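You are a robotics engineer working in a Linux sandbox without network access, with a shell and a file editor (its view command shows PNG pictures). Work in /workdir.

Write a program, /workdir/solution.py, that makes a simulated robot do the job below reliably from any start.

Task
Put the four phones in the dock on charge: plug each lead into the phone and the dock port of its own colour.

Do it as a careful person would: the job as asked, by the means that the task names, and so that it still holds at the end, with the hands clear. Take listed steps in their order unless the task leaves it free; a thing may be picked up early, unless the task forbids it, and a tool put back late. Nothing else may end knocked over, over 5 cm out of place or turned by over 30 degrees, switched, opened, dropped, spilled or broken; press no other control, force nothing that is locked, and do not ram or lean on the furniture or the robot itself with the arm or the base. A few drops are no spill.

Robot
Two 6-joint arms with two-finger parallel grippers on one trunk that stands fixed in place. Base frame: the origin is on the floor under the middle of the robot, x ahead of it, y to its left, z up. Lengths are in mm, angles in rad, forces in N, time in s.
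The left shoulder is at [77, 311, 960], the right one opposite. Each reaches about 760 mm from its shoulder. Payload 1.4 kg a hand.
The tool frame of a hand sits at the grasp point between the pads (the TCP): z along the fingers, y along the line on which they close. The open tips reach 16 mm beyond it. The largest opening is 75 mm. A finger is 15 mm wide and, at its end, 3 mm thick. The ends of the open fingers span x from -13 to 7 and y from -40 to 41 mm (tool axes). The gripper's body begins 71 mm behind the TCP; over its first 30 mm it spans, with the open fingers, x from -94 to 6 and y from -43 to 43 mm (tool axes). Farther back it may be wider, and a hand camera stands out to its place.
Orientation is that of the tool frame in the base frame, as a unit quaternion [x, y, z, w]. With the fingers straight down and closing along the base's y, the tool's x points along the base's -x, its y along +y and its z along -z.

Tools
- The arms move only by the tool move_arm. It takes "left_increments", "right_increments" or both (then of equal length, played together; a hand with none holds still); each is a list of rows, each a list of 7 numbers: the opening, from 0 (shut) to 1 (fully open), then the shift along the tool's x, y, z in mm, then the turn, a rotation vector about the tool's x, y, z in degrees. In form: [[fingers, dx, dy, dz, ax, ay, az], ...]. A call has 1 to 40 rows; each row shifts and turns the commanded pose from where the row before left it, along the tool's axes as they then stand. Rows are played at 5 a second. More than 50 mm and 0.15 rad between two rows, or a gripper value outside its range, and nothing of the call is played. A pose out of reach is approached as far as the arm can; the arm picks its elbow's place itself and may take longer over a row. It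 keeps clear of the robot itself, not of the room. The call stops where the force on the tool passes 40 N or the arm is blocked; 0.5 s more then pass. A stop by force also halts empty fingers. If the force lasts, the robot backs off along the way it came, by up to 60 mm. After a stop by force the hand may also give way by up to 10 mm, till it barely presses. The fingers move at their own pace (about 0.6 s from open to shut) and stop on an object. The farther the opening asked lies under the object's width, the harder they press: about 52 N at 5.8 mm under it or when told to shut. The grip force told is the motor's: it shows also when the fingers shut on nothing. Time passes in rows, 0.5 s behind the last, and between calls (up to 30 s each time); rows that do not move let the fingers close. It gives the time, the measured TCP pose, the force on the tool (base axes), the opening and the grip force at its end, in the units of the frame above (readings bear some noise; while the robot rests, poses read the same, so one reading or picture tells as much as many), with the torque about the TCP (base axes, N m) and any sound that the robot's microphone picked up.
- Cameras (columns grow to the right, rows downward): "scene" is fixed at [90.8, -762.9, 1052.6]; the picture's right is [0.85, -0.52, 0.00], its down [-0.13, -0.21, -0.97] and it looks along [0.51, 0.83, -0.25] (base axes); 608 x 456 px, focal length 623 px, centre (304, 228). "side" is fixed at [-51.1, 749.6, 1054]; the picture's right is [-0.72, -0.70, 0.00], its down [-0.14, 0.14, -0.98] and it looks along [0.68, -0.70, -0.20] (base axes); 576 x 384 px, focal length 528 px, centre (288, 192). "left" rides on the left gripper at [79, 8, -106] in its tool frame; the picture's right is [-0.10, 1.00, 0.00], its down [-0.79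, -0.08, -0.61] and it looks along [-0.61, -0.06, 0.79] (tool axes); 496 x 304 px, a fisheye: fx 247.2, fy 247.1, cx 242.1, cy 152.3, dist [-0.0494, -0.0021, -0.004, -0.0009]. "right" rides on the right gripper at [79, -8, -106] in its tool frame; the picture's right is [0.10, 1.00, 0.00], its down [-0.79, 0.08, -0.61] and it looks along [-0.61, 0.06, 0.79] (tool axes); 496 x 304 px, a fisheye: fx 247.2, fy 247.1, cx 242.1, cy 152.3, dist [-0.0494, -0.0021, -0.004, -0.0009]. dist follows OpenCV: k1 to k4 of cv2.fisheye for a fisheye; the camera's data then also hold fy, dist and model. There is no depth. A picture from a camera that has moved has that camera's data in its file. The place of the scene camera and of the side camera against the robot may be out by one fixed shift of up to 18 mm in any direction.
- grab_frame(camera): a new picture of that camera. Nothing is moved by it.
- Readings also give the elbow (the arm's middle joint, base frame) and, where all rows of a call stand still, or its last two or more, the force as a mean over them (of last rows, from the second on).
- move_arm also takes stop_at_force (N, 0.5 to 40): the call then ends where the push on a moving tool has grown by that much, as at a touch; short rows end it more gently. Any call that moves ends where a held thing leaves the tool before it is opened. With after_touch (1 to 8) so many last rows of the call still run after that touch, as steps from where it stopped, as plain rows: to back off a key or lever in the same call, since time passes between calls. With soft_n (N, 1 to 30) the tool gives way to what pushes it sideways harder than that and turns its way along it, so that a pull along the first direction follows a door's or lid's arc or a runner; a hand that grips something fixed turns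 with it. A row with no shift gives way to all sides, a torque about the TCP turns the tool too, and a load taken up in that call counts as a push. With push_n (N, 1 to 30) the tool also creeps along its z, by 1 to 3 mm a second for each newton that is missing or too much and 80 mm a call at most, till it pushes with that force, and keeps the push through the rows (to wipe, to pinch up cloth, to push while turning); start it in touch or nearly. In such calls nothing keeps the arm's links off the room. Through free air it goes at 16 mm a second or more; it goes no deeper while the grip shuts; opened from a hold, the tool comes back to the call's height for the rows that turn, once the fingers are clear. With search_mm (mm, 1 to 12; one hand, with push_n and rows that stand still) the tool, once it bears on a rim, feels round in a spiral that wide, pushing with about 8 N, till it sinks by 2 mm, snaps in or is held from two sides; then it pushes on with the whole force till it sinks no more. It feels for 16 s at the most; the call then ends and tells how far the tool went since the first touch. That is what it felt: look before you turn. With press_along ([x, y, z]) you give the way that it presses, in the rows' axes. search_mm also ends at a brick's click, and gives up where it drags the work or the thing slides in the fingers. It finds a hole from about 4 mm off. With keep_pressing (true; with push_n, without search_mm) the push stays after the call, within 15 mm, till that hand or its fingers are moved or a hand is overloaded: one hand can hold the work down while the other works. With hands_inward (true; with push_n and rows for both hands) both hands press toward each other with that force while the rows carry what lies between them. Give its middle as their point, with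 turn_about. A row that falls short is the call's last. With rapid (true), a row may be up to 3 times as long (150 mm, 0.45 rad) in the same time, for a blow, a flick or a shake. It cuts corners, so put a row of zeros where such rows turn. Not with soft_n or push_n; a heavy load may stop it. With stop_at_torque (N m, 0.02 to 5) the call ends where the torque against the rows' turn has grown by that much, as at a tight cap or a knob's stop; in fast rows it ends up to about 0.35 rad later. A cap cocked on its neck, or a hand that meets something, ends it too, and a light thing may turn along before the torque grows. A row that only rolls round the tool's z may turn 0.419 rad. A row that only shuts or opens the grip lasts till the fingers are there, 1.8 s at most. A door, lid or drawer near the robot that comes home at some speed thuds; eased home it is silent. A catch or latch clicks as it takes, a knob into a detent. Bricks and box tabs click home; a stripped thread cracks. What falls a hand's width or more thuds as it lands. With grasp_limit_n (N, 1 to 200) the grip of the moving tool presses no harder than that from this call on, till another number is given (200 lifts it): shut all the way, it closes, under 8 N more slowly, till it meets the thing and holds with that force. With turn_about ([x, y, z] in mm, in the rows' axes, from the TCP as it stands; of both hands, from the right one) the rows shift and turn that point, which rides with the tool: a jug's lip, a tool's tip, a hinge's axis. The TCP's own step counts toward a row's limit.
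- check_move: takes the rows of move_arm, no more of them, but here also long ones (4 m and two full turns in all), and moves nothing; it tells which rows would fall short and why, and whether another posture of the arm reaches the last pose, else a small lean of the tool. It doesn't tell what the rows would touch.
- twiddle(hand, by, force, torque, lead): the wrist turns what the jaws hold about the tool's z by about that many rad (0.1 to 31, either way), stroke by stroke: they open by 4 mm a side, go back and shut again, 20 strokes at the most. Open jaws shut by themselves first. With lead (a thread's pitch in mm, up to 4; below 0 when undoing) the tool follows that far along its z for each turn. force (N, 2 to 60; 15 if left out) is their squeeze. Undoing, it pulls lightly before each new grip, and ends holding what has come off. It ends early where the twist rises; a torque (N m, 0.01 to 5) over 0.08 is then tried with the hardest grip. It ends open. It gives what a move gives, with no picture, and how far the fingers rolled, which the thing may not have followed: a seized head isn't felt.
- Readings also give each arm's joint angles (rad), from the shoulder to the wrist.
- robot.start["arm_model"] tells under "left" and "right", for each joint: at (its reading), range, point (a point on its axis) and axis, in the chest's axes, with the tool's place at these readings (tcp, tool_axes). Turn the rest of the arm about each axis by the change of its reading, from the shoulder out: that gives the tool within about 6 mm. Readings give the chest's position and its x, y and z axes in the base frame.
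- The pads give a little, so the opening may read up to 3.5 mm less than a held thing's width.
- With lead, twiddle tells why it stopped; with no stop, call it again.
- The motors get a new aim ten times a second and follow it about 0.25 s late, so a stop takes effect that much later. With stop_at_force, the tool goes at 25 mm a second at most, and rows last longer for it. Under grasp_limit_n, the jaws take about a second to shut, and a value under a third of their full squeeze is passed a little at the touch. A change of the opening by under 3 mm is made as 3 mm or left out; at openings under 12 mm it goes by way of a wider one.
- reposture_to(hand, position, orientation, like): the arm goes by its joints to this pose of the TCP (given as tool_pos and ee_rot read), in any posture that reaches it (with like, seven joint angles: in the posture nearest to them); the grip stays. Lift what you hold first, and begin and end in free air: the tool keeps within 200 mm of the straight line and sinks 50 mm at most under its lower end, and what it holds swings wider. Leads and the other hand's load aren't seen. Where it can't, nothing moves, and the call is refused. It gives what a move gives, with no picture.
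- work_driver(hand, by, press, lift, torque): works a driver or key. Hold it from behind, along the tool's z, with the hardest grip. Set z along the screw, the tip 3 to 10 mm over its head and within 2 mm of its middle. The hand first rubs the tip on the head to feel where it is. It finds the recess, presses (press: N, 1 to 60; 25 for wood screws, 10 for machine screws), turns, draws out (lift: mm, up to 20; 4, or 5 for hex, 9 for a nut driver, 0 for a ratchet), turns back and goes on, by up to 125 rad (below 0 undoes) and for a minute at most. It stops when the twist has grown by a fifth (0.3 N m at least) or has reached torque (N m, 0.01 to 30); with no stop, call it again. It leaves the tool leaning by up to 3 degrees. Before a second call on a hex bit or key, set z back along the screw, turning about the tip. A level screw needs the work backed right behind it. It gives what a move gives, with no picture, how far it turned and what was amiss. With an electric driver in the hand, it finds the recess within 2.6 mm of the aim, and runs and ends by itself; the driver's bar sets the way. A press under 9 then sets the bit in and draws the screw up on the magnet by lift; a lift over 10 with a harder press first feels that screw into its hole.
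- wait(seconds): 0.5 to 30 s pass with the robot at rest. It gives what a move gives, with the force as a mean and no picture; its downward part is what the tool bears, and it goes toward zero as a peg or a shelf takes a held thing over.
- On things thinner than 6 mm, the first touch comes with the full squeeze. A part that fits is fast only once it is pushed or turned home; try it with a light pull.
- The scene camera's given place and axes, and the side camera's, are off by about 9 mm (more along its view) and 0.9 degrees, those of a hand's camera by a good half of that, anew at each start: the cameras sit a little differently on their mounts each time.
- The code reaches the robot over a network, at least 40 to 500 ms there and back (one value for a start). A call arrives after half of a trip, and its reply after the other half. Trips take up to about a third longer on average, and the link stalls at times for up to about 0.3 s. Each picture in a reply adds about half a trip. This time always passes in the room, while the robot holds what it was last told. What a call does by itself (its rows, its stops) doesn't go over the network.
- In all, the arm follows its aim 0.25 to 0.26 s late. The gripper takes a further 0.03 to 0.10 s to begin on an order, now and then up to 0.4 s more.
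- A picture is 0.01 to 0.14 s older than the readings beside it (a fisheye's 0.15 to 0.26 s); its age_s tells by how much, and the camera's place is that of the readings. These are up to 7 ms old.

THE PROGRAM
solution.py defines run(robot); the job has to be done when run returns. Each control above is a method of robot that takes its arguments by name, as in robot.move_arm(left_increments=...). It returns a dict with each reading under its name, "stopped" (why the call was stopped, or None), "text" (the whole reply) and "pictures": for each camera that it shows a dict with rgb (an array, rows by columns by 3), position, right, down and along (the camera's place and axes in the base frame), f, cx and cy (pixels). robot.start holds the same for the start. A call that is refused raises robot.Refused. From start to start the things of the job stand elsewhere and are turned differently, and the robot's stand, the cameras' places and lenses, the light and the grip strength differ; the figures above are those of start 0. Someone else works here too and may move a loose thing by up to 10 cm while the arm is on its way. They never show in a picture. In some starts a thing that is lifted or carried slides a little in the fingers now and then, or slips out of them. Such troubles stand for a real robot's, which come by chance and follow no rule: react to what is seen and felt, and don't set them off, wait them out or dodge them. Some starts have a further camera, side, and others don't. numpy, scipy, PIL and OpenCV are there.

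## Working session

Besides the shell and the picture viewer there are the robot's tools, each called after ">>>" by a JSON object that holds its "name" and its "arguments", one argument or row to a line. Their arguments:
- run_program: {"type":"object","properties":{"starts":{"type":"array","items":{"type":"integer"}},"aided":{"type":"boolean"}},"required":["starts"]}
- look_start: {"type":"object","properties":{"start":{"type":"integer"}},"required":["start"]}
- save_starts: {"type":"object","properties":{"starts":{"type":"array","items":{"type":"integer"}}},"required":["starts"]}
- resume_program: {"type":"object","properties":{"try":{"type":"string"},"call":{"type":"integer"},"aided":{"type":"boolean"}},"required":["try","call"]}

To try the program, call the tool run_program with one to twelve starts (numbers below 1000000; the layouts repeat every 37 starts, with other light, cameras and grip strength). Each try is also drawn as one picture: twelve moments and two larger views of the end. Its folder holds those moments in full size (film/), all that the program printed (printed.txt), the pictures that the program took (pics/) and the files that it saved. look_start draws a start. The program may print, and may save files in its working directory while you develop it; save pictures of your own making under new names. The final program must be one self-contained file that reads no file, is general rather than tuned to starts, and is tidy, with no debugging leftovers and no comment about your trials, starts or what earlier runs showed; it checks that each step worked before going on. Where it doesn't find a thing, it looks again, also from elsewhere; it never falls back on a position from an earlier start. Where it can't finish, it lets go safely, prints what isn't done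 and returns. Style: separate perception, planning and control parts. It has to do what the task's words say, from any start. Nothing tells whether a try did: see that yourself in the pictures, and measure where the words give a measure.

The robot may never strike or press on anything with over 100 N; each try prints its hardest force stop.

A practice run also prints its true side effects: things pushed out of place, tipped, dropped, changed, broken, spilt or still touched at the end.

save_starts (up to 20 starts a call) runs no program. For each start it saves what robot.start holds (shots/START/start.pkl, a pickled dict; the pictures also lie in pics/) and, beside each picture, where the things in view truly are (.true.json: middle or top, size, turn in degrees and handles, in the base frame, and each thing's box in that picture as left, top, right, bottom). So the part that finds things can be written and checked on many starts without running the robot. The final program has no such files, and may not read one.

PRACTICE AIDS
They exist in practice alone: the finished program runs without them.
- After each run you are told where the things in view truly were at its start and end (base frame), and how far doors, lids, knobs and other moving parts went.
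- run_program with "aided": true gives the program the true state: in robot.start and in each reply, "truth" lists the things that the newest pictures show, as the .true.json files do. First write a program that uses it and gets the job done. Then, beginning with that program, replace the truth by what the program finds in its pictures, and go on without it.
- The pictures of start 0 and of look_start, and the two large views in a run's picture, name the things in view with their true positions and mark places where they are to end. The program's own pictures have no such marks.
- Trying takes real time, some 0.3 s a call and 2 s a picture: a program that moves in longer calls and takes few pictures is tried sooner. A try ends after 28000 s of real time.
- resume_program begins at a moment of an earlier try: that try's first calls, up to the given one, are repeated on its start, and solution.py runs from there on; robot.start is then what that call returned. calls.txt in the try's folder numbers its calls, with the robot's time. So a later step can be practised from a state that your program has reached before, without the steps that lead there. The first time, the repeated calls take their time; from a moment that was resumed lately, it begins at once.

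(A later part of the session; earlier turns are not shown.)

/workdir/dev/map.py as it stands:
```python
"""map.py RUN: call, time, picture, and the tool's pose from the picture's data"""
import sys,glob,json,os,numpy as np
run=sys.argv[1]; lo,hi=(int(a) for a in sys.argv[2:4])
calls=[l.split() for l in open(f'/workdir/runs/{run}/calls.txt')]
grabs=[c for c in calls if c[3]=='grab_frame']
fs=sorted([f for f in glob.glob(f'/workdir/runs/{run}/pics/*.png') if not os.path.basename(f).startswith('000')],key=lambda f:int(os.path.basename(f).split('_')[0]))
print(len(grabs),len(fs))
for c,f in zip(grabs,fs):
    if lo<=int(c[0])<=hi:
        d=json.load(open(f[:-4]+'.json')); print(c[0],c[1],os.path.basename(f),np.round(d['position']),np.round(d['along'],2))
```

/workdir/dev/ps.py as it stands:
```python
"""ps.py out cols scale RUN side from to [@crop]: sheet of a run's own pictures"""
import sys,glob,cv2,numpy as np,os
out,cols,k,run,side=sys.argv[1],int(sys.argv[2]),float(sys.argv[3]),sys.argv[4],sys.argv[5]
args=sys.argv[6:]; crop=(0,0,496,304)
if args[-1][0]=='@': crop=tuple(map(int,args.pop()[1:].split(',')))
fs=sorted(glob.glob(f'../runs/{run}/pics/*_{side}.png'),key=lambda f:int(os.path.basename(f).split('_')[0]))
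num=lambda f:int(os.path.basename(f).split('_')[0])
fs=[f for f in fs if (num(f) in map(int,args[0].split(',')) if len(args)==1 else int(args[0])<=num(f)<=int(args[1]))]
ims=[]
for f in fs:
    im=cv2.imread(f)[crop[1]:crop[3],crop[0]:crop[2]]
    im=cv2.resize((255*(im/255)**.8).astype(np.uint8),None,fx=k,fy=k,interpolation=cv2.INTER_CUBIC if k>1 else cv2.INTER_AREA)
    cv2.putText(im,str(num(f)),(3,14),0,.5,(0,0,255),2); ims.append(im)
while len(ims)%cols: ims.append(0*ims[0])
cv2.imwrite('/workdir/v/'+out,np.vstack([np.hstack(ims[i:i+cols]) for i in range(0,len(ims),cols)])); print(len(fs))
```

>>> {"name": "run_program", "arguments": {
  "starts": [349,350,351,352,353,354,355,356,357,358,359,360]
}}

```text
start 349: the program ran to its end; ended at 1121 s after 668 calls; force stops 0; side effects: none; picture: runs/092_start349/film.png
truly, at the start (base frame, mm): yellow lead middle [498.0, 529.0, 722.0]; wide yellow plug middle [581.0, 499.0, 724.0], turned -124.0 degrees; slim yellow plug middle [557.0, 464.0, 724.0], turned -124.0 degrees; purple lead middle [458.0, 334.0, 722.0]; wide purple plug middle [532.0, 382.0, 724.0], turned -71.0 degrees; slim purple plug middle [545.0, 342.0, 724.0], turned -71.0 degrees; green lead middle [435.0, -122.0, 722.0]; wide green plug middle [523.0, -116.0, 724.0], turned -100.0 degrees; slim green plug middle [516.0, -157.0, 724.0], turned -100.0 degrees; orange lead middle [607.0, -167.0, 722.0]; wide orange plug middle [664.0, -99.0, 724.0], turned -54.0 degrees; slim orange plug middle [689.0, -133.0, 724.0], turned -54.0 degrees
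truly, at the end (base frame, mm): yellow lead middle [336.0, 238.0, 736.0]; wide yellow plug middle [414.0, 270.0, 742.0], turned -86.0 degrees; slim yellow plug middle [417.0, 230.0, 771.0], turned -85.0 degrees; purple lead middle [343.0, 156.0, 734.0]; wide purple plug middle [421.0, 188.0, 742.0], turned -86.0 degrees; slim purple plug middle [423.0, 148.0, 771.0], turned -85.0 degrees; green lead middle [354.0, 43.0, 737.0]; wide green plug middle [432.0, 26.0, 742.0], turned -92.0 degrees; slim green plug middle [431.0, 66.0, 771.0], turned -85.0 degrees; orange lead middle [362.0, -48.0, 739.0]; wide orange plug middle [440.0, -58.0, 742.0], turned -86.0 degrees; slim orange plug middle [437.0, -18.0, 771.0], turned -85.0 degrees; yellow phone middle [499.0, 236.0, 771.0], turned -86.0 degrees; microfibre cloth middle [696.0, -228.0, 723.0], its own corners [[765.0, -294.0, 723.0], [760.0, -164.0, 725.0], [630.0, -164.0, 723.0], [636.0, -293.0, 723.0]], 100% lying open; curing lamp key middle [695.0, 390.0, 784.0], slid to -0.0 (shut 0.0, open 2.0); ultraviolet curing lamp middle [695.0, 430.0, 752.0], turned -90.0 degrees
truly, parts that move: curing lamp key slides from 0 (shut) to 2 (open) mm: -0 at the start, -0 to -0 on the way, -0 at the end; new phone battery pull tab turns from -9 (shut) to 180 (open) degrees: -9 at the start, -9 to -9 on the way, -9 at the end

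start 350: the program ran to its end; ended at 808 s after 577 calls; force stops 0; side effects: none; picture: runs/092_start350/film.png
truly, at the start (base frame, mm): yellow lead middle [421.0, 327.0, 722.0]; wide yellow plug middle [509.0, 338.0, 724.0], turned -97.0 degrees; slim yellow plug middle [504.0, 296.0, 724.0], turned -97.0 degrees; purple lead middle [483.0, 261.0, 722.0]; wide purple plug middle [571.0, 243.0, 724.0], turned -119.0 degrees; slim purple plug middle [551.0, 206.0, 724.0], turned -119.0 degrees; green lead middle [446.0, -300.0, 722.0]; wide green plug middle [531.0, -277.0, 724.0], turned -88.0 degrees; slim green plug middle [532.0, -319.0, 724.0], turned -88.0 degrees; orange lead middle [427.0, -418.0, 722.0]; wide orange plug middle [506.0, -380.0, 724.0], turned -78.0 degrees; slim orange plug middle [515.0, -421.0, 724.0], turned -78.0 degrees; orange phone middle [485.0, -164.0, 771.0], turned -86.0 degrees; green phone middle [480.0, -82.0, 771.0], turned -86.0 degrees; charging dock middle [481.0, -41.0, 748.0], turned -86.0 degrees; purple phone middle [475.0, 0.0, 771.0], turned -86.0 degrees
truly, at the end (base frame, mm): yellow lead middle [308.0, 86.0, 734.0]; wide yellow plug middle [385.0, 118.0, 742.0], turned -86.0 degrees; slim yellow plug middle [388.0, 76.0, 771.0], turned -86.0 degrees; purple lead middle [313.0, 0.0, 735.0]; wide purple plug middle [390.0, 36.0, 742.0], turned -86.0 degrees; slim purple plug middle [393.0, -5.0, 771.0], turned -86.0 degrees; green lead middle [322.0, -113.0, 740.0]; wide green plug middle [401.0, -128.0, 742.0], turned -87.0 degrees; slim green plug middle [399.0, -88.0, 771.0], turned -86.0 degrees; orange lead middle [327.0, -195.0, 741.0]; wide orange plug middle [406.0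, -210.0, 742.0], turned -87.0 degrees; slim orange plug middle [404.0, -169.0, 771.0], turned -86.0 degrees; orange phone middle [486.0, -164.0, 771.0], turned -86.0 degrees; microfibre cloth middle [646.0, -377.0, 723.0], its own corners [[715.0, -444.0, 723.0], [711.0, -314.0, 725.0], [581.0, -313.0, 723.0], [585.0, -442.0, 723.0]], 100% lying open; ultraviolet curing lamp middle [645.0, 280.0, 752.0], turned -90.0 degrees; curing lamp key middle [645.0, 240.0, 784.0], slid to -0.0 (shut 0.0, open 2.0)
truly, parts that move: curing lamp key slides from 0 (shut) to 2 (open) mm: -0 at the start, -0 to -0 on the way, -0 at the end

start 351: the program ran to its end; ended at 914 s after 625 calls; force stops 0; side effects: none; picture: runs/092_start351/film.png
truly, at the start (base frame, mm): yellow lead middle [409.0, 464.0, 722.0]; wide yellow plug middle [494.0, 484.0, 724.0], turned -90.0 degrees; slim yellow plug middle [494.0, 442.0, 724.0], turned -90.0 degrees; purple lead middle [420.0, 387.0, 722.0]; wide purple plug middle [508.0, 388.0, 724.0], turned -103.0 degrees; slim purple plug middle [498.0, 347.0, 724.0], turned -103.0 degrees; green lead middle [464.0, -133.0, 722.0]; wide green plug middle [547.0, -101.0, 724.0], turned -83.0 degrees; slim green plug middle [552.0, -142.0, 724.0], turned -83.0 degrees; orange lead middle [351.0, -193.0, 722.0]; wide orange plug middle [439.0, -204.0, 724.0], turned -111.0 degrees; slim orange plug middle [424.0, -243.0, 724.0], turned -111.0 degrees; yellow phone middle [493.0, 238.0, 771.0], turned -86.0 degrees; purple phone middle [499.0, 156.0, 771.0], turned -86.0 degrees; orange phone middle [510.0, -8.0, 771.0], turned -86.0 degrees; green phone middle [505.0, 74.0, 771.0], turned -86.0 degrees
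truly, at the end (base frame, mm): yellow lead middle [330.0, 241.0, 736.0]; wide yellow plug middle [409.0, 273.0, 742.0], turned -86.0 degrees; slim yellow plug middle [412.0, 232.0, 771.0], turned -86.0 degrees; purple lead middle [335.0, 160.0, 737.0]; wide purple plug middle [414.0, 191.0, 742.0], turned -86.0 degrees; slim purple plug middle [418.0, 151.0, 771.0], turned -86.0 degrees; green lead middle [347.0, 39.0, 742.0]; wide green plug middle [426.0, 27.0, 742.0], turned -86.0 degrees; slim green plug middle [423.0, 68.0, 771.0], turned -86.0 degrees; orange lead middle [352.0, -42.0, 742.0]; wide orange plug middle [432.0, -54.0, 742.0], turned -86.0 degrees; slim orange plug middle [429.0, -13.0, 771.0], turned -86.0 degrees; yellow phone middle [494.0, 238.0, 771.0], turned -86.0 degrees; curing lamp key middle [645.0, 390.0, 784.0], slid to -0.0 (shut 0.0, open 2.0); microfibre cloth middle [646.0, -227.0, 723.0], its own corners [[715.0, -294.0, 723.0], [711.0, -164.0, 725.0], [581.0, -163.0, 723.0], [585.0, -292.0, 723.0]], 100% lying open; ultraviolet curing lamp middle [645.0, 430.0, 752.0], turned -90.0 degrees
truly, parts that move: curing lamp key slides from 0 (shut) to 2 (open) mm: -0 at the start, -0 to -0 on the way, -0 at the end

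start 352: the program ran to its end; ended at 940 s after 629 calls; force stops 0; side effects: none; picture: runs/092_start352/film.png
truly, at the start (base frame, mm): yellow lead middle [524.0, 340.0, 722.0]; wide yellow plug middle [608.0, 365.0, 724.0], turned -88.0 degrees; slim yellow plug middle [610.0, 323.0, 724.0], turned -88.0 degrees; purple lead middle [417.0, 268.0, 722.0]; wide purple plug middle [502.0, 289.0, 724.0], turned -90.0 degrees; slim purple plug middle [502.0, 247.0, 724.0], turned -90.0 degrees; green lead middle [503.0, -262.0, 722.0]; wide green plug middle [581.0, -222.0, 724.0], turned -77.0 degrees; slim green plug middle [591.0, -263.0, 724.0], turned -77.0 degrees; orange lead middle [407.0, -307.0, 722.0]; wide orange plug middle [493.0, -326.0, 724.0], turned -116.0 degrees; slim orange plug middle [475.0, -364.0, 724.0], turned -116.0 degrees; orange phone middle [523.0, -119.0, 771.0], turned -96.0 degrees; green phone middle [532.0, -37.0, 771.0], turned -96.0 degrees; ultraviolet curing lamp plug middle [690.0, 558.0, 805.0], turned 0.0 degrees; purple phone middle [541.0, 44.0, 771.0], turned -96.0 degrees
truly, at the end (base frame, mm): yellow lead middle [389.0, 159.0, 738.0]; wide yellow plug middle [473.0, 176.0, 742.0], turned -96.0 degrees; slim yellow plug middle [467.0, 136.0, 771.0], turned -96.0 degrees; purple lead middle [380.0, 77.0, 737.0]; wide purple plug middle [464.0, 94.0, 742.0], turned -96.0 degrees; slim purple plug middle [459.0, 54.0, 771.0], turned -96.0 degrees; green lead middle [370.0, -53.0, 742.0]; wide green plug middle [446.0, -69.0, 742.0], turned -97.0 degrees; slim green plug middle [450.0, -29.0, 771.0], turned -96.0 degrees; orange lead middle [361.0, -123.0, 740.0]; wide orange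 plug middle [437.0, -151.0, 742.0], turned -97.0 degrees; slim orange plug middle [441.0, -111.0, 771.0], turned -96.0 degrees; curing lamp key middle [695.0, 290.0, 784.0], slid to -0.0 (shut 0.0, open 2.0); ultraviolet curing lamp middle [695.0, 330.0, 752.0], turned -90.0 degrees; yellow phone middle [549.0, 127.0, 771.0], turned -97.0 degrees; green circuit board middle [675.0, 180.0, 721.0], turned 85.0 degrees
truly, parts that move: curing lamp key slides from 0 (shut) to 2 (open) mm: -0 at the start, -0 to -0 on the way, -0 at the end

start 353: the program ran to its end; ended at 1265 s after 930 calls; force stops 0; side effects: none; picture: runs/092_start353/film.png
truly, at the start (base frame, mm): yellow lead middle [476.0, 276.0, 722.0]; wide yellow plug middle [533.0, 343.0, 724.0], turned -54.0 degrees; slim yellow plug middle [558.0, 309.0, 724.0], turned -54.0 degrees; purple lead middle [564.0, 304.0, 723.0]; wide purple plug middle [652.0, 321.0, 724.0], turned -101.0 degrees; slim purple plug middle [644.0, 280.0, 724.0], turned -101.0 degrees; green lead middle [421.0, -237.0, 722.0]; wide green plug middle [505.0, -211.0, 724.0], turned -86.0 degrees; slim green plug middle [508.0, -253.0, 724.0], turned -86.0 degrees; orange lead middle [674.0, -230.0, 722.0]; wide orange plug middle [755.0, -194.0, 724.0], turned -80.0 degrees; slim orange plug middle [762.0, -235.0, 724.0], turned -80.0 degrees; yellow phone middle [565.0, 129.0, 771.0], turned -89.0 degrees; purple phone middle [567.0, 47.0, 771.0], turned -89.0 degrees; green phone middle [569.0, -35.0, 771.0], turned -89.0 degrees; charging dock middle [571.0, 6.0, 748.0], turned -89.0 degrees
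truly, at the end (base frame, mm): yellow lead middle [413.0, 142.0, 746.0]; wide yellow plug middle [483.0, 169.0, 742.0], turned -89.0 degrees; slim yellow plug middle [482.0, 128.0, 771.0], turned 92.0 degrees; purple lead middle [403.0, 57.0, 735.0]; wide purple plug middle [484.0, 87.0, 742.0], turned -89.0 degrees; slim purple plug middle [480.0, 47.0, 771.0], turned -90.0 degrees; green lead middle [410.0, -60.0, 738.0]; wide green plug middle [488.0, -78.0, 742.0], turned -89.0 degrees; slim green plug middle [487.0, -36.0, 771.0], turned -88.0 degrees; orange lead middle [412.0, -136.0, 740.0]; wide orange plug middle [489.0, -160.0, 742.0], turned -89.0 degrees; slim orange plug middle [489.0, -119.0, 771.0], turned -89.0 degrees; orange phone middle [571.0, -117.0, 771.0], turned -89.0 degrees; yellow phone middle [564.0, 130.0, 771.0], turned -89.0 degrees; curing lamp key middle [745.0, 290.0, 784.0], slid to -0.0 (shut 0.0, open 2.0); ultraviolet curing lamp middle [745.0, 330.0, 752.0], turned -90.0 degrees
truly, parts that move: curing lamp key slides from 0 (shut) to 2 (open) mm: -0 at the start, -0 to -0 on the way, -0 at the end; new phone battery pull tab turns from -9 (shut) to 180 (open) degrees: -9 at the start, -9 to -9 on the way, -9 at the end
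Setback: the slim plug measured 5.2 mm between the fingers.
Setback: the plug would not go in.

start 354: the program ran to its end; ended at 1139 s after 754 calls; force stops 0; side effects: none; picture: runs/092_start354/film.png
truly, at the start (base frame, mm): yellow lead middle [329.0, 435.0, 722.0]; wide yellow plug middle [413.0, 408.0, 724.0], turned -122.0 degrees; slim yellow plug middle [391.0, 372.0, 724.0], turned -122.0 degrees; purple lead middle [445.0, 299.0, 722.0]; wide purple plug middle [527.0, 329.0, 724.0], turned -84.0 degrees; slim purple plug middle [532.0, 287.0, 724.0], turned -84.0 degrees; green lead middle [548.0, -156.0, 722.0]; wide green plug middle [632.0, -131.0, 724.0], turned -87.0 degrees; slim green plug middle [634.0, -173.0, 724.0], turned -87.0 degrees; orange lead middle [395.0, -297.0, 722.0]; wide orange plug middle [483.0, -290.0, 724.0], turned -99.0 degrees; slim orange plug middle [476.0, -331.0, 724.0], turned -99.0 degrees; yellow phone middle [504.0, 179.0, 771.0], turned -95.0 degrees; orange phone middle [481.0, -66.0, 772.0], turned -95.0 degrees; purple phone middle [496.0, 97.0, 771.0], turned -95.0 degrees; green phone middle [489.0, 16.0, 772.0], turned -95.0 degrees
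truly, at the end (base frame, mm): yellow lead middle [344.0, 227.0, 739.0]; wide yellow plug middle [428.0, 245.0, 742.0], turned -95.0 degrees; slim yellow plug middle [424.0, 204.0, 771.0], turned -95.0 degrees; purple lead middle [337.0, 145.0, 738.0]; wide purple plug middle [420.0, 164.0, 742.0], turned -95.0 degrees; slim purple plug middle [417.0, 123.0, 771.0], turned -95.0 degrees; green lead middle [329.0, 22.0, 741.0]; wide green plug middle [405.0, 0.0, 742.0], turned -96.0 degrees; slim green plug middle [409.0, 40.0, 771.0], turned -95.0 degrees; orange lead middle [321.0, -56.0, 741.0]; wide orange plug middle [397.0, -81.0, 742.0], turned -96.0 degrees; slim orange plug middle [401.0, -42.0, 771.0], turned -95.0 degrees; curing lamp key middle [645.0, 340.0, 784.0], slid to -0.0 (shut 0.0, open 2.0); ultraviolet curing lamp middle [645.0, 380.0, 752.0], turned -90.0 degrees; yellow phone middle [506.0, 196.0, 771.0], turned -95.0 degrees; green circuit board middle [625.0, 230.0, 721.0], turned 85.0 degrees
truly, parts that move: curing lamp key slides from 0 (shut) to 2 (open) mm: -0 at the start, -0 to -0 on the way, -0 at the end

start 355: the program ran to its end; ended at 1251 s after 815 calls; force stops 0; side effects: none; picture: runs/092_start355/film.png
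truly, at the start (base frame, mm): yellow lead middle [492.0, 324.0, 722.0]; wide yellow plug middle [576.0, 352.0, 724.0], turned -85.0 degrees; slim yellow plug middle [580.0, 310.0, 724.0], turned -85.0 degrees; purple lead middle [556.0, 178.0, 722.0]; wide purple plug middle [625.0, 232.0, 724.0], turned -66.0 degrees; slim purple plug middle [643.0, 194.0, 724.0], turned -66.0 degrees; green lead middle [466.0, -255.0, 722.0]; wide green plug middle [554.0, -257.0, 724.0], turned -105.0 degrees; slim green plug middle [543.0, -298.0, 724.0], turned -105.0 degrees; orange lead middle [530.0, -426.0, 722.0]; wide orange plug middle [606.0, -383.0, 724.0], turned -74.0 degrees; slim orange plug middle [618.0, -423.0, 724.0], turned -74.0 degrees
truly, at the end (base frame, mm): yellow lead middle [401.0, 110.0, 734.0]; wide yellow plug middle [482.0, 132.0, 742.0], turned -94.0 degrees; slim yellow plug middle [479.0, 91.0, 771.0], turned -94.0 degrees; purple lead middle [396.0, 29.0, 733.0]; wide purple plug middle [477.0, 50.0, 742.0], turned -94.0 degrees; slim purple plug middle [474.0, 9.0, 771.0], turned -94.0 degrees; green lead middle [391.0, -89.0, 737.0]; wide green plug middle [467.0, -114.0, 742.0], turned -94.0 degrees; slim green plug middle [469.0, -74.0, 771.0], turned -94.0 degrees; orange lead middle [385.0, -171.0, 738.0]; wide orange plug middle [461.0, -196.0, 742.0], turned -94.0 degrees; slim orange plug middle [464.0, -156.0, 771.0], turned -94.0 degrees; orange phone middle [546.0, -161.0, 771.0], turned -94.0 degrees; yellow phone middle [561.0, 86.0, 771.0], turned -94.0 degrees; curing lamp key middle [745.0, 240.0, 784.0], slid to -0.0 (shut 0.0, open 2.0); ultraviolet curing lamp middle [745.0, 280.0, 752.0], turned -90.0 degrees
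truly, parts that move: curing lamp key slides from 0 (shut) to 2 (open) mm: -0 at the start, -0 to -0 on the way, -0 at the end

start 356: the program ran to its end; ended at 1011 s after 743 calls; force stops 0; side effects: none; picture: runs/092_start356/film.png
truly, at the start (base frame, mm): yellow lead middle [442.0, 329.0, 722.0]; wide yellow plug middle [527.0, 305.0, 724.0], turned -120.0 degrees; slim yellow plug middle [506.0, 269.0, 724.0], turned -119.0 degrees; purple lead middle [519.0, 229.0, 722.0]; wide purple plug middle [606.0, 247.0, 724.0], turned -91.0 degrees; slim purple plug middle [604.0, 206.0, 724.0], turned -92.0 degrees; green lead middle [629.0, -275.0, 722.0]; wide green plug middle [707.0, -234.0, 724.0], turned -76.0 degrees; slim green plug middle [717.0, -275.0, 724.0], turned -76.0 degrees; orange lead middle [493.0, -351.0, 722.0]; wide orange plug middle [580.0, -360.0, 724.0], turned -110.0 degrees; slim orange plug middle [566.0, -400.0, 724.0], turned -110.0 degrees; orange phone middle [542.0, -145.0, 771.0], turned -89.0 degrees; green phone middle [541.0, -63.0, 771.0], turned -89.0 degrees; yellow phone middle [539.0, 101.0, 771.0], turned -89.0 degrees; purple phone middle [540.0, 19.0, 771.0], turned -89.0 degrees
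truly, at the end (base frame, mm): yellow lead middle [377.0, 114.0, 735.0]; wide yellow plug middle [457.0, 141.0, 742.0], turned -89.0 degrees; slim yellow plug middle [457.0, 101.0, 771.0], turned -89.0 degrees; purple lead middle [378.0, 32.0, 736.0]; wide purple plug middle [458.0, 59.0, 742.0], turned -89.0 degrees; slim purple plug middle [459.0, 18.0, 771.0], turned -89.0 degrees; green lead middle [384.0, -102.0, 742.0]; wide green plug middle [460.0, -105.0, 742.0], turned -90.0 degrees; slim green plug middle [460.0, -65.0, 771.0], turned -89.0 degrees; orange lead middle [382.0, -171.0, 742.0]; wide orange plug middle [461.0, -187.0, 742.0], turned -90.0 degrees; slim orange plug middle [461.0, -147.0, 771.0], turned -89.0 degrees; orange phone middle [543.0, -146.0, 771.0], turned -89.0 degrees; ultraviolet curing lamp middle [695.0, 280.0, 752.0], turned -90.0 degrees; curing lamp key middle [695.0, 240.0, 784.0], slid to -0.0 (shut 0.0, open 2.0); yellow phone middle [539.0, 102.0, 771.0], turned -89.0 degrees
truly, parts that move: curing lamp key slides from 0 (shut) to 2 (open) mm: -0 at the start, -0 to -0 on the way, -0 at the end; new phone battery pull tab turns from -9 (shut) to 180 (open) degrees: -9 at the start, -9 to -9 on the way, -9 at the end

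start 357: the program ran to its end; ended at 1181 s after 812 calls; force stops 1, the hardest at 40 N; side effects: none; picture: runs/092_start357/film.png
truly, at the start (base frame, mm): yellow lead middle [361.0, 465.0, 722.0]; wide yellow plug middle [443.0, 497.0, 724.0], turned -82.0 degrees; slim yellow plug middle [449.0, 455.0, 724.0], turned -82.0 degrees; purple lead middle [457.0, 410.0, 722.0]; wide purple plug middle [540.0, 440.0, 724.0], turned -84.0 degrees; slim purple plug middle [544.0, 398.0, 724.0], turned -84.0 degrees; green lead middle [551.0, -51.0, 722.0]; wide green plug middle [639.0, -39.0, 724.0], turned -96.0 degrees; slim green plug middle [635.0, -81.0, 724.0], turned -96.0 degrees; orange lead middle [389.0, -133.0, 722.0]; wide orange plug middle [471.0, -164.0, 724.0], turned -125.0 degrees; slim orange plug middle [447.0, -199.0, 724.0], turned -125.0 degrees; orange phone middle [467.0, 47.0, 771.0], turned -94.0 degrees; green phone middle [473.0, 129.0, 771.0], turned -94.0 degrees; charging dock middle [479.0, 170.0, 748.0], turned -94.0 degrees; purple phone middle [478.0, 211.0, 771.0], turned -94.0 degrees
truly, at the end (base frame, mm): yellow lead middle [324.0, 311.0, 738.0]; wide yellow plug middle [407.0, 335.0, 742.0], turned -92.0 degrees; slim yellow plug middle [405.0, 293.0, 771.0], turned -92.0 degrees; purple lead middle [322.0, 231.0, 736.0]; wide purple plug middle [404.0, 253.0, 742.0], turned -92.0 degrees; slim purple plug middle [402.0, 213.0, 771.0], turned -91.0 degrees; green lead middle [322.0, 108.0, 740.0]; wide green plug middle [400.0, 89.0, 742.0], turned -92.0 degrees; slim green plug middle [401.0, 130.0, 770.0], turned -91.0 degrees; orange lead middle [319.0, 29.0, 741.0]; wide orange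 plug middle [397.0, 7.0, 742.0], turned -92.0 degrees; slim orange plug middle [399.0, 48.0, 771.0], turned -92.0 degrees; yellow phone middle [487.0, 291.0, 771.0], turned -92.0 degrees; curing lamp key middle [645.0, 440.0, 784.0], slid to -0.0 (shut 0.0, open 2.0); ultraviolet curing lamp middle [645.0, 480.0, 752.0], turned -90.0 degrees; green circuit board middle [625.0, 330.0, 721.0], turned 85.0 degrees
truly, parts that move: curing lamp key slides from 0 (shut) to 2 (open) mm: -0 at the start, -0 to -0 on the way, -0 at the end; new phone battery pull tab turns from -9 (shut) to 180 (open) degrees: -9 at the start, -9 to -9 on the way, -9 at the end
Setback: the dock's corner is out of reach.
Setback: the dock's corner is out of reach.
Setback: the dock's corner is out of reach.
Setback: the wide plug measured 1.2 mm between the fingers.
Setback: the wide plug measured 1.2 mm between the fingers.

start 358: the program ran to its end; ended at 1177 s after 648 calls; force stops 0; side effects: none; picture: runs/092_start358/film.png
truly, at the start (base frame, mm): yellow lead middle [485.0, 538.0, 722.0]; wide yellow plug middle [573.0, 536.0, 724.0], turned -105.0 degrees; slim yellow plug middle [562.0, 495.0, 724.0], turned -105.0 degrees; purple lead middle [513.0, 440.0, 722.0]; wide purple plug middle [601.0, 448.0, 724.0], turned -98.0 degrees; slim purple plug middle [595.0, 407.0, 724.0], turned -98.0 degrees; green lead middle [481.0, -90.0, 722.0]; wide green plug middle [568.0, -72.0, 724.0], turned -92.0 degrees; slim green plug middle [567.0, -114.0, 724.0], turned -92.0 degrees; orange lead middle [420.0, -141.0, 722.0]; wide orange plug middle [506.0, -159.0, 724.0], turned -115.0 degrees; slim orange plug middle [489.0, -197.0, 724.0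], turned -115.0 degrees; orange phone middle [605.0, 40.0, 771.0], turned -89.0 degrees; green phone middle [603.0, 122.0, 771.0], turned -89.0 degrees; charging dock middle [605.0, 163.0, 748.0], turned -89.0 degrees; purple phone middle [601.0, 204.0, 771.0], turned -89.0 degrees
truly, at the end (base frame, mm): yellow lead middle [436.0, 296.0, 738.0]; wide yellow plug middle [517.0, 325.0, 742.0], turned -89.0 degrees; slim yellow plug middle [518.0, 284.0, 771.0], turned -88.0 degrees; purple lead middle [438.0, 214.0, 738.0]; wide purple plug middle [519.0, 243.0, 742.0], turned -89.0 degrees; slim purple plug middle [520.0, 202.0, 771.0], turned -88.0 degrees; green lead middle [444.0, 90.0, 742.0]; wide green plug middle [523.0, 79.0, 742.0], turned -89.0 degrees; slim green plug middle [522.0, 119.0, 771.0], turned -88.0 degrees; orange lead middle [446.0, 12.0, 742.0]; wide orange plug middle [525.0, -3.0, 742.0], turned -89.0 degrees; slim orange plug middle [524.0, 37.0, 771.0], turned -88.0 degrees; yellow phone middle [600.0, 286.0, 771.0], turned -89.0 degrees; curing lamp key middle [745.0, 440.0, 784.0], slid to -0.0 (shut 0.0, open 2.0); ultraviolet curing lamp middle [745.0, 480.0, 752.0], turned -90.0 degrees; teal phone middle [765.0, -340.0, 724.0], turned 86.0 degrees
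truly, parts that move: curing lamp key slides from 0 (shut) to 2 (open) mm: -0 at the start, -0 to -0 on the way, -0 at the end

start 359: the program ran to its end; ended at 963 s after 666 calls; force stops 0; side effects: none; picture: runs/092_start359/film.png
truly, at the start (base frame, mm): yellow lead middle [420.0, 430.0, 723.0]; wide yellow plug middle [483.0, 488.0, 724.0], turned -60.0 degrees; slim yellow plug middle [506.0, 455.0, 724.0], turned -64.0 degrees; purple lead middle [413.0, 377.0, 723.0]; wide purple plug middle [500.0, 385.0, 725.0], turned -101.0 degrees; slim purple plug middle [496.0, 342.0, 724.0], turned -99.0 degrees; green lead middle [518.0, -147.0, 722.0]; wide green plug middle [600.0, -112.0, 724.0], turned -81.0 degrees; slim green plug middle [604.0, -153.0, 724.0], turned -81.0 degrees; orange lead middle [416.0, -214.0, 722.0]; wide orange plug middle [499.0, -211.0, 724.0], turned -103.0 degrees; slim orange plug middle [503.0, -229.0, 724.0], turned -89.0 degrees; ultraviolet curing lamp plug middle [690.0, 658.0, 805.0], turned 0.0 degrees
truly, at the end (base frame, mm): yellow lead middle [374.0, 247.0, 733.0]; wide yellow plug middle [452.0, 278.0, 742.0], turned -95.0 degrees; slim yellow plug middle [449.0, 237.0, 771.0], turned -95.0 degrees; purple lead middle [381.0, 219.0, 758.0]; wide purple plug middle [445.0, 196.0, 742.0], turned -94.0 degrees; slim purple plug middle [441.0, 156.0, 771.0], turned -96.0 degrees; green lead middle [355.0, 50.0, 739.0]; wide green plug middle [431.0, 33.0, 742.0], turned -95.0 degrees; slim green plug middle [435.0, 73.0, 771.0], turned -95.0 degrees; orange lead middle [349.0, -22.0, 737.0]; wide orange plug middle [424.0, -49.0, 742.0], turned -95.0 degrees; slim orange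 plug middle [428.0, -8.0, 771.0], turned -95.0 degrees; yellow phone middle [531.0, 230.0, 771.0], turned -95.0 degrees; curing lamp key middle [695.0, 390.0, 784.0], slid to -0.0 (shut 0.0, open 2.0); ultraviolet curing lamp middle [695.0, 430.0, 752.0], turned -90.0 degrees; green circuit board middle [675.0, 280.0, 721.0], turned 85.0 degrees
truly, parts that move: curing lamp key slides from 0 (shut) to 2 (open) mm: -0 at the start, -0 to -0 on the way, -0 at the end

start 360: the program ran to its end; ended at 906 s after 602 calls; force stops 0; side effects: none; picture: runs/092_start360/film.png
truly, at the start (base frame, mm): yellow lead middle [280.0, 337.0, 722.0]; wide yellow plug middle [368.0, 342.0, 724.0], turned -100.0 degrees; slim yellow plug middle [360.0, 301.0, 724.0], turned -100.0 degrees; purple lead middle [427.0, 273.0, 722.0]; wide purple plug middle [509.0, 306.0, 724.0], turned -82.0 degrees; slim purple plug middle [515.0, 265.0, 724.0], turned -82.0 degrees; green lead middle [323.0, -223.0, 722.0]; wide green plug middle [411.0, -225.0, 724.0], turned -105.0 degrees; slim green plug middle [400.0, -266.0, 724.0], turned -105.0 degrees; orange lead middle [379.0, -342.0, 722.0]; wide orange plug middle [464.0, -319.0, 724.0], turned -88.0 degrees; slim orange plug middle [466.0, -361.0, 724.0], turned -88.0 degrees; yellow phone middle [463.0, 142.0, 771.0], turned -90.0 degrees; purple phone middle [463.0, 60.0, 771.0], turned -90.0 degrees; orange phone middle [463.0, -104.0, 771.0], turned -90.0 degrees; green phone middle [463.0, -22.0, 771.0], turned -90.0 degrees
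truly, at the end (base frame, mm): yellow lead middle [300.0, 156.0, 739.0]; wide yellow plug middle [381.0, 183.0, 742.0], turned -90.0 degrees; slim yellow plug middle [382.0, 142.0, 771.0], turned -90.0 degrees; purple lead middle [300.0, 75.0, 739.0]; wide purple plug middle [381.0, 101.0, 742.0], turned -90.0 degrees; slim purple plug middle [382.0, 60.0, 771.0], turned -90.0 degrees; green lead middle [303.0, -45.0, 742.0]; wide green plug middle [381.0, -64.0, 742.0], turned -90.0 degrees; slim green plug middle [381.0, -24.0, 771.0], turned -90.0 degrees; orange lead middle [303.0, -128.0, 742.0]; wide orange plug middle [381.0, -146.0, 742.0], turned -90.0 degrees; slim orange plug middle [382.0, -105.0, 771.0], turned -90.0 degrees; curing lamp key middle [595.0, 290.0, 784.0], slid to -0.0 (shut 0.0, open 2.0); ultraviolet curing lamp middle [595.0, 330.0, 752.0], turned -90.0 degrees; yellow phone middle [464.0, 142.0, 771.0], turned -90.0 degrees; orange phone middle [464.0, -105.0, 771.0], turned -90.0 degrees
truly, parts that move: curing lamp key slides from 0 (shut) to 2 (open) mm: -0 at the start, -0 to -0 on the way, -0 at the end
```

```bash
cd /workdir/dev; cat seat.py; cat > ends/088.txt <<'X'
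337: 416 193 409 154 401 113 394 73 371 -49 379 -10 357 -129 364 -90 | 489 138
338: 409 220 408 180 407 138 406 98 403 -26 404 14 401 -108 402 -68 | 490 177
339: 355 232 356 191 356 150 357 110 359 -14 359 26 361 -96 360 -56 | 438 193
340: 478 279 480 237 482 197 485 156 491 33 489 74 495 -49 493 -8 | 563 242
341: 416 193 413 152 409 111 405 71 393 -52 397 -13 386 -134 390 -94 | 495 144
342: 432 210 432 169 431 128 431 88 429 -35 431 4 429 -118 430 -78 | 514 169
343: 410 159 412 118 413 77 414 36 418 -88 417 -48 420 -170 419 -129 | 494 120
344: 383 156 388 116 395 74 401 34 419 -88 413 -49 431 -169 425 -129 | 470 127
345: 406 218 407 177 407 136 409 95 411 -28 410 12 413 -110 412 -69 | 489 179
346: 421 281 418 240 415 199 412 159 404 35 407 76 398 -47 401 -7 | 500 234
348: 365 237 364 196 362 155 361 113 357 -8 359 31 355 -91 357 -51 | 446 193
X
cat > ends/092.txt <<'X'
349: 414 270 417 230 421 188 423 148 432 26 431 66 440 -58 437 -18 | 499 236
350: 385 118 388 76 390 36 393 -5 401 -128 399 -88 406 -210 404 -169 | 470 82
351: 409 273 412 232 414 191 418 151 426 27 423 68 432 -54 429 -13 | 494 238
352: 473 176 467 136 464 94 459 54 446 -69 450 -29 437 -151 441 -111 | 549 127
353: 483 169 482 128 484 87 480 47 488 -78 487 -36 489 -160 489 -119 | 564 130
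354: 428 245 424 204 420 164 417 123 405 0 409 40 397 -81 401 -42 | 506 196
355: 482 132 479 91 477 50 474 9 467 -114 469 -74 461 -196 464 -156 | 561 86
356: 457 141 457 101 458 59 459 18 460 -105 460 -65 461 -187 461 -147 | 539 102
357: 407 335 405 293 404 253 402 213 400 89 401 130 397 7 399 48 | 487 291
358: 517 325 518 284 519 243 520 202 523 79 522 119 525 -3 524 37 | 600 286
359: 452 278 449 237 445 196 441 156 431 33 435 73 424 -49 428 -8 | 531 230
360: 381 183 382 142 381 101 382 60 381 -64 381 -24 381 -146 382 -105 | 464 142
X
python3 seat.py ends/088.txt; python3 seat.py ends/092.txt
```

```text
"""seat.py FILE: lines 'start: 16 numbers (x y of wide,slim for yellow,purple,green,orange) | yellow phone x y'"""
import sys,numpy as np
from scipy.optimize import least_squares
Y=[164,123,82,41,-82,-41,-164,-123]; X=[-13,-11.5]*4
for l in open(sys.argv[1]):
    if not l.strip(): continue
    n,r=l.split(':'); a,b=r.split('|'); P=np.array(a.split(),float).reshape(8,2); ph=np.array(b.split(),float)
    def loc(v,Q):
        c,s=np.cos(v[2]),np.sin(v[2]); return (Q-v[:2])@np.array([[c,-s],[s,c]])
    f=least_squares(lambda v:(loc(v,P)-np.c_[X,Y]).ravel(),[*P.mean(0),0],loss='soft_l1',f_scale=0.5)
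    R=loc(f.x,P)-np.c_[X,Y]
    print(n,'out',(-R[:,0]).round(1),'aside max',np.abs(R[:,1]).max().round(1),'phone x',loc(f.x,ph[None])[0].round(1))
337 out [-0.7  0.6 -0.5  0.7 -0.3  0.4 -1.   0.7] aside max 1.6 phone x [ 69.5 122.9]
338 out [-0.8  0.8 -0.8  0.8 -0.7  0.7 -0.7  0.7] aside max 1.0 phone x [ 69.8 123. ]
339 out [-0.8  0.4 -0.3  0.9 -0.4  0.4 -1.   0.8] aside max 1.1 phone x [ 70.1 123.6]
340 out [-0.7  1.  -0.4  0.3 -0.8  0.6 -0.5  0.8] aside max 0.7 phone x [ 70.6 122.9]
341 out [-0.4  0.3 -1.   0.7 -0.2  0.9 -0.9  0.3] aside max 1.6 phone x [ 70.6 122.8]
342 out [-0.6  0.5 -0.4  0.8  0.1 -0.  -0.6  0.2] aside max 1.0 phone x [ 70.  123.8]
343 out [-0.3  0.4 -0.9  0.9 -0.9  0.4 -0.4  0.8] aside max 1.5 phone x [ 70.1 123.1]
344 out [-1.   1.4 -0.8  0.6 -0.8  0.9 -0.8  0.8] aside max 1.6 phone x [ 69.8 123.1]
345 out [-0.9  0.5 -0.2  0.2 -0.6  1.  -0.9  0.7] aside max 0.9 phone x [ 70.1 123.3]
346 out [-0.9  0.8 -0.6  1.2 -0.9  0.4 -0.5  0.7] aside max 1.3 phone x [ 70.  122.9]
348 out [-0.9  0.4 -0.3  0.9 -0.1  0.5 -0.6  0.1] aside max 1.2 phone x [ 70.2 122.7]
349 out [-0.6  1.  -1.2  1.4  0.4 -0.2 -1.1  0.3] aside max 2.0 phone x [ 69.7 123.4]
350 out [-0.7  0.6 -0.3  0.8 -0.7  0.2 -0.3  0.5] aside max 0.9 phone x [ 70.2 123.1]
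351 out [-0.9  0.5 -0.1  0.2 -0.6  1.  -0.9  0.7] aside max 0.7 phone x [ 70.2 123.1]
352 out [-1.2  1.9 -1.2  1.  -1.   0.9 -0.9  0.9] aside max 1.3 phone x [ 69.1 124. ]
353 out [-1.5  1.9 -0.7  5.7 -1.1  0.5 -0.3  0.3] aside max 1.3 phone x [ 68.6 123.5]
354 out [-0.7  0.9 -0.3  0.3 -0.8  0.5 -0.5  0.7] aside max 1.3 phone x [ 69.9 122.6]
355 out [-0.8  1.1 -1.   0.9 -1.3  0.7 -0.5  0.5] aside max 1.1 phone x [ 69.5 123.5]
356 out [-0.7  1.3 -0.6  0.4 -0.5  0.5 -0.5  0.5] aside max 1.1 phone x [ 69.2 124.1]
357 out [-1.3  1.  -0.6  1.8 -1.1  0.6 -0.3  0.3] aside max 1.0 phone x [ 69.5 122.3]
358 out [-0.7  0.8 -0.7  0.7 -0.8  0.8 -0.8  0.8] aside max 0.9 phone x [ 69.8 123.2]
359 out [-0.6  0.4 -0.6  1.5 -0.5  0.4 -0.5  0.5] aside max 0.6 phone x [ 70.4 123. ]
360 out [-0.3  0.2 -0.3  0.2 -0.3  1.2 -0.3  0.2] aside max 1.5 phone x [ 70.3 123.6]
```

View /workdir/runs/092_start353/film.png

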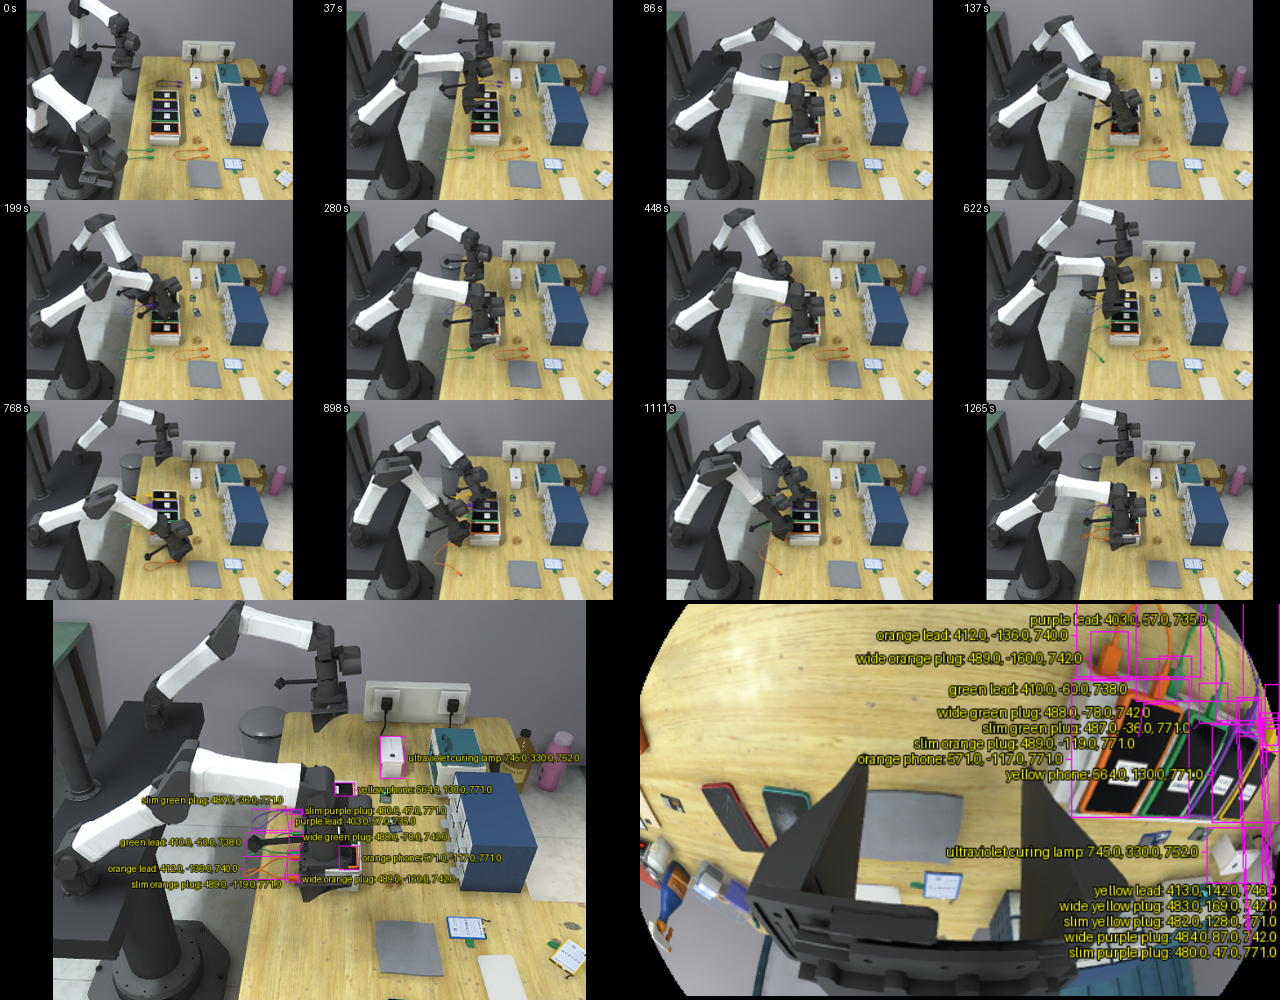

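```bash
cd /workdir; python3 dev/map.py 092_start353 880 940 | cut -c1-80
```

```text
183 183
880 1208.2 938_right.png [ 351. -130.  837.] [ 0.94  0.13 -0.32]
882 1210.3 940_right.png [ 353. -130.  837.] [ 0.94  0.13 -0.32]
884 1212.0 942_right.png [ 355. -130.  838.] [ 0.94  0.12 -0.32]
886 1213.3 944_right.png [ 356. -130.  838.] [ 0.94  0.12 -0.32]
900 1235.6 959_right.png [ 401. -130.  945.] [ 0.72  0.14 -0.68]
905 1241.8 964_left.png [402. 133. 949.] [ 0.69 -0.04 -0.72]
908 1244.0 967_left.png [410. 174. 956.] [ 0.61 -0.03 -0.79]
911 1246.7 970_left.png [388.  85. 950.] [ 0.68 -0.04 -0.73]
914 1248.8 973_left.png [394.  91. 942.] [ 0.72 -0.03 -0.69]
919 1255.1 978_right.png [ 386. -155.  961.] [ 0.52  0.14 -0.84]
922 1257.8 981_right.png [391. -90. 941.] [ 0.75  0.14 -0.65]
925 1260.1 984_right.png [ 400. -132.  945.] [ 0.72  0.14 -0.68]
928 1262.3 987_right.png [ 413. -169.  953.] [ 0.65  0.13 -0.75]
```

```bash
cd /workdir/dev; python3 ps.py a353.png 2 1.6 092_start353 left 964,967,970,973
```

```text
4
```

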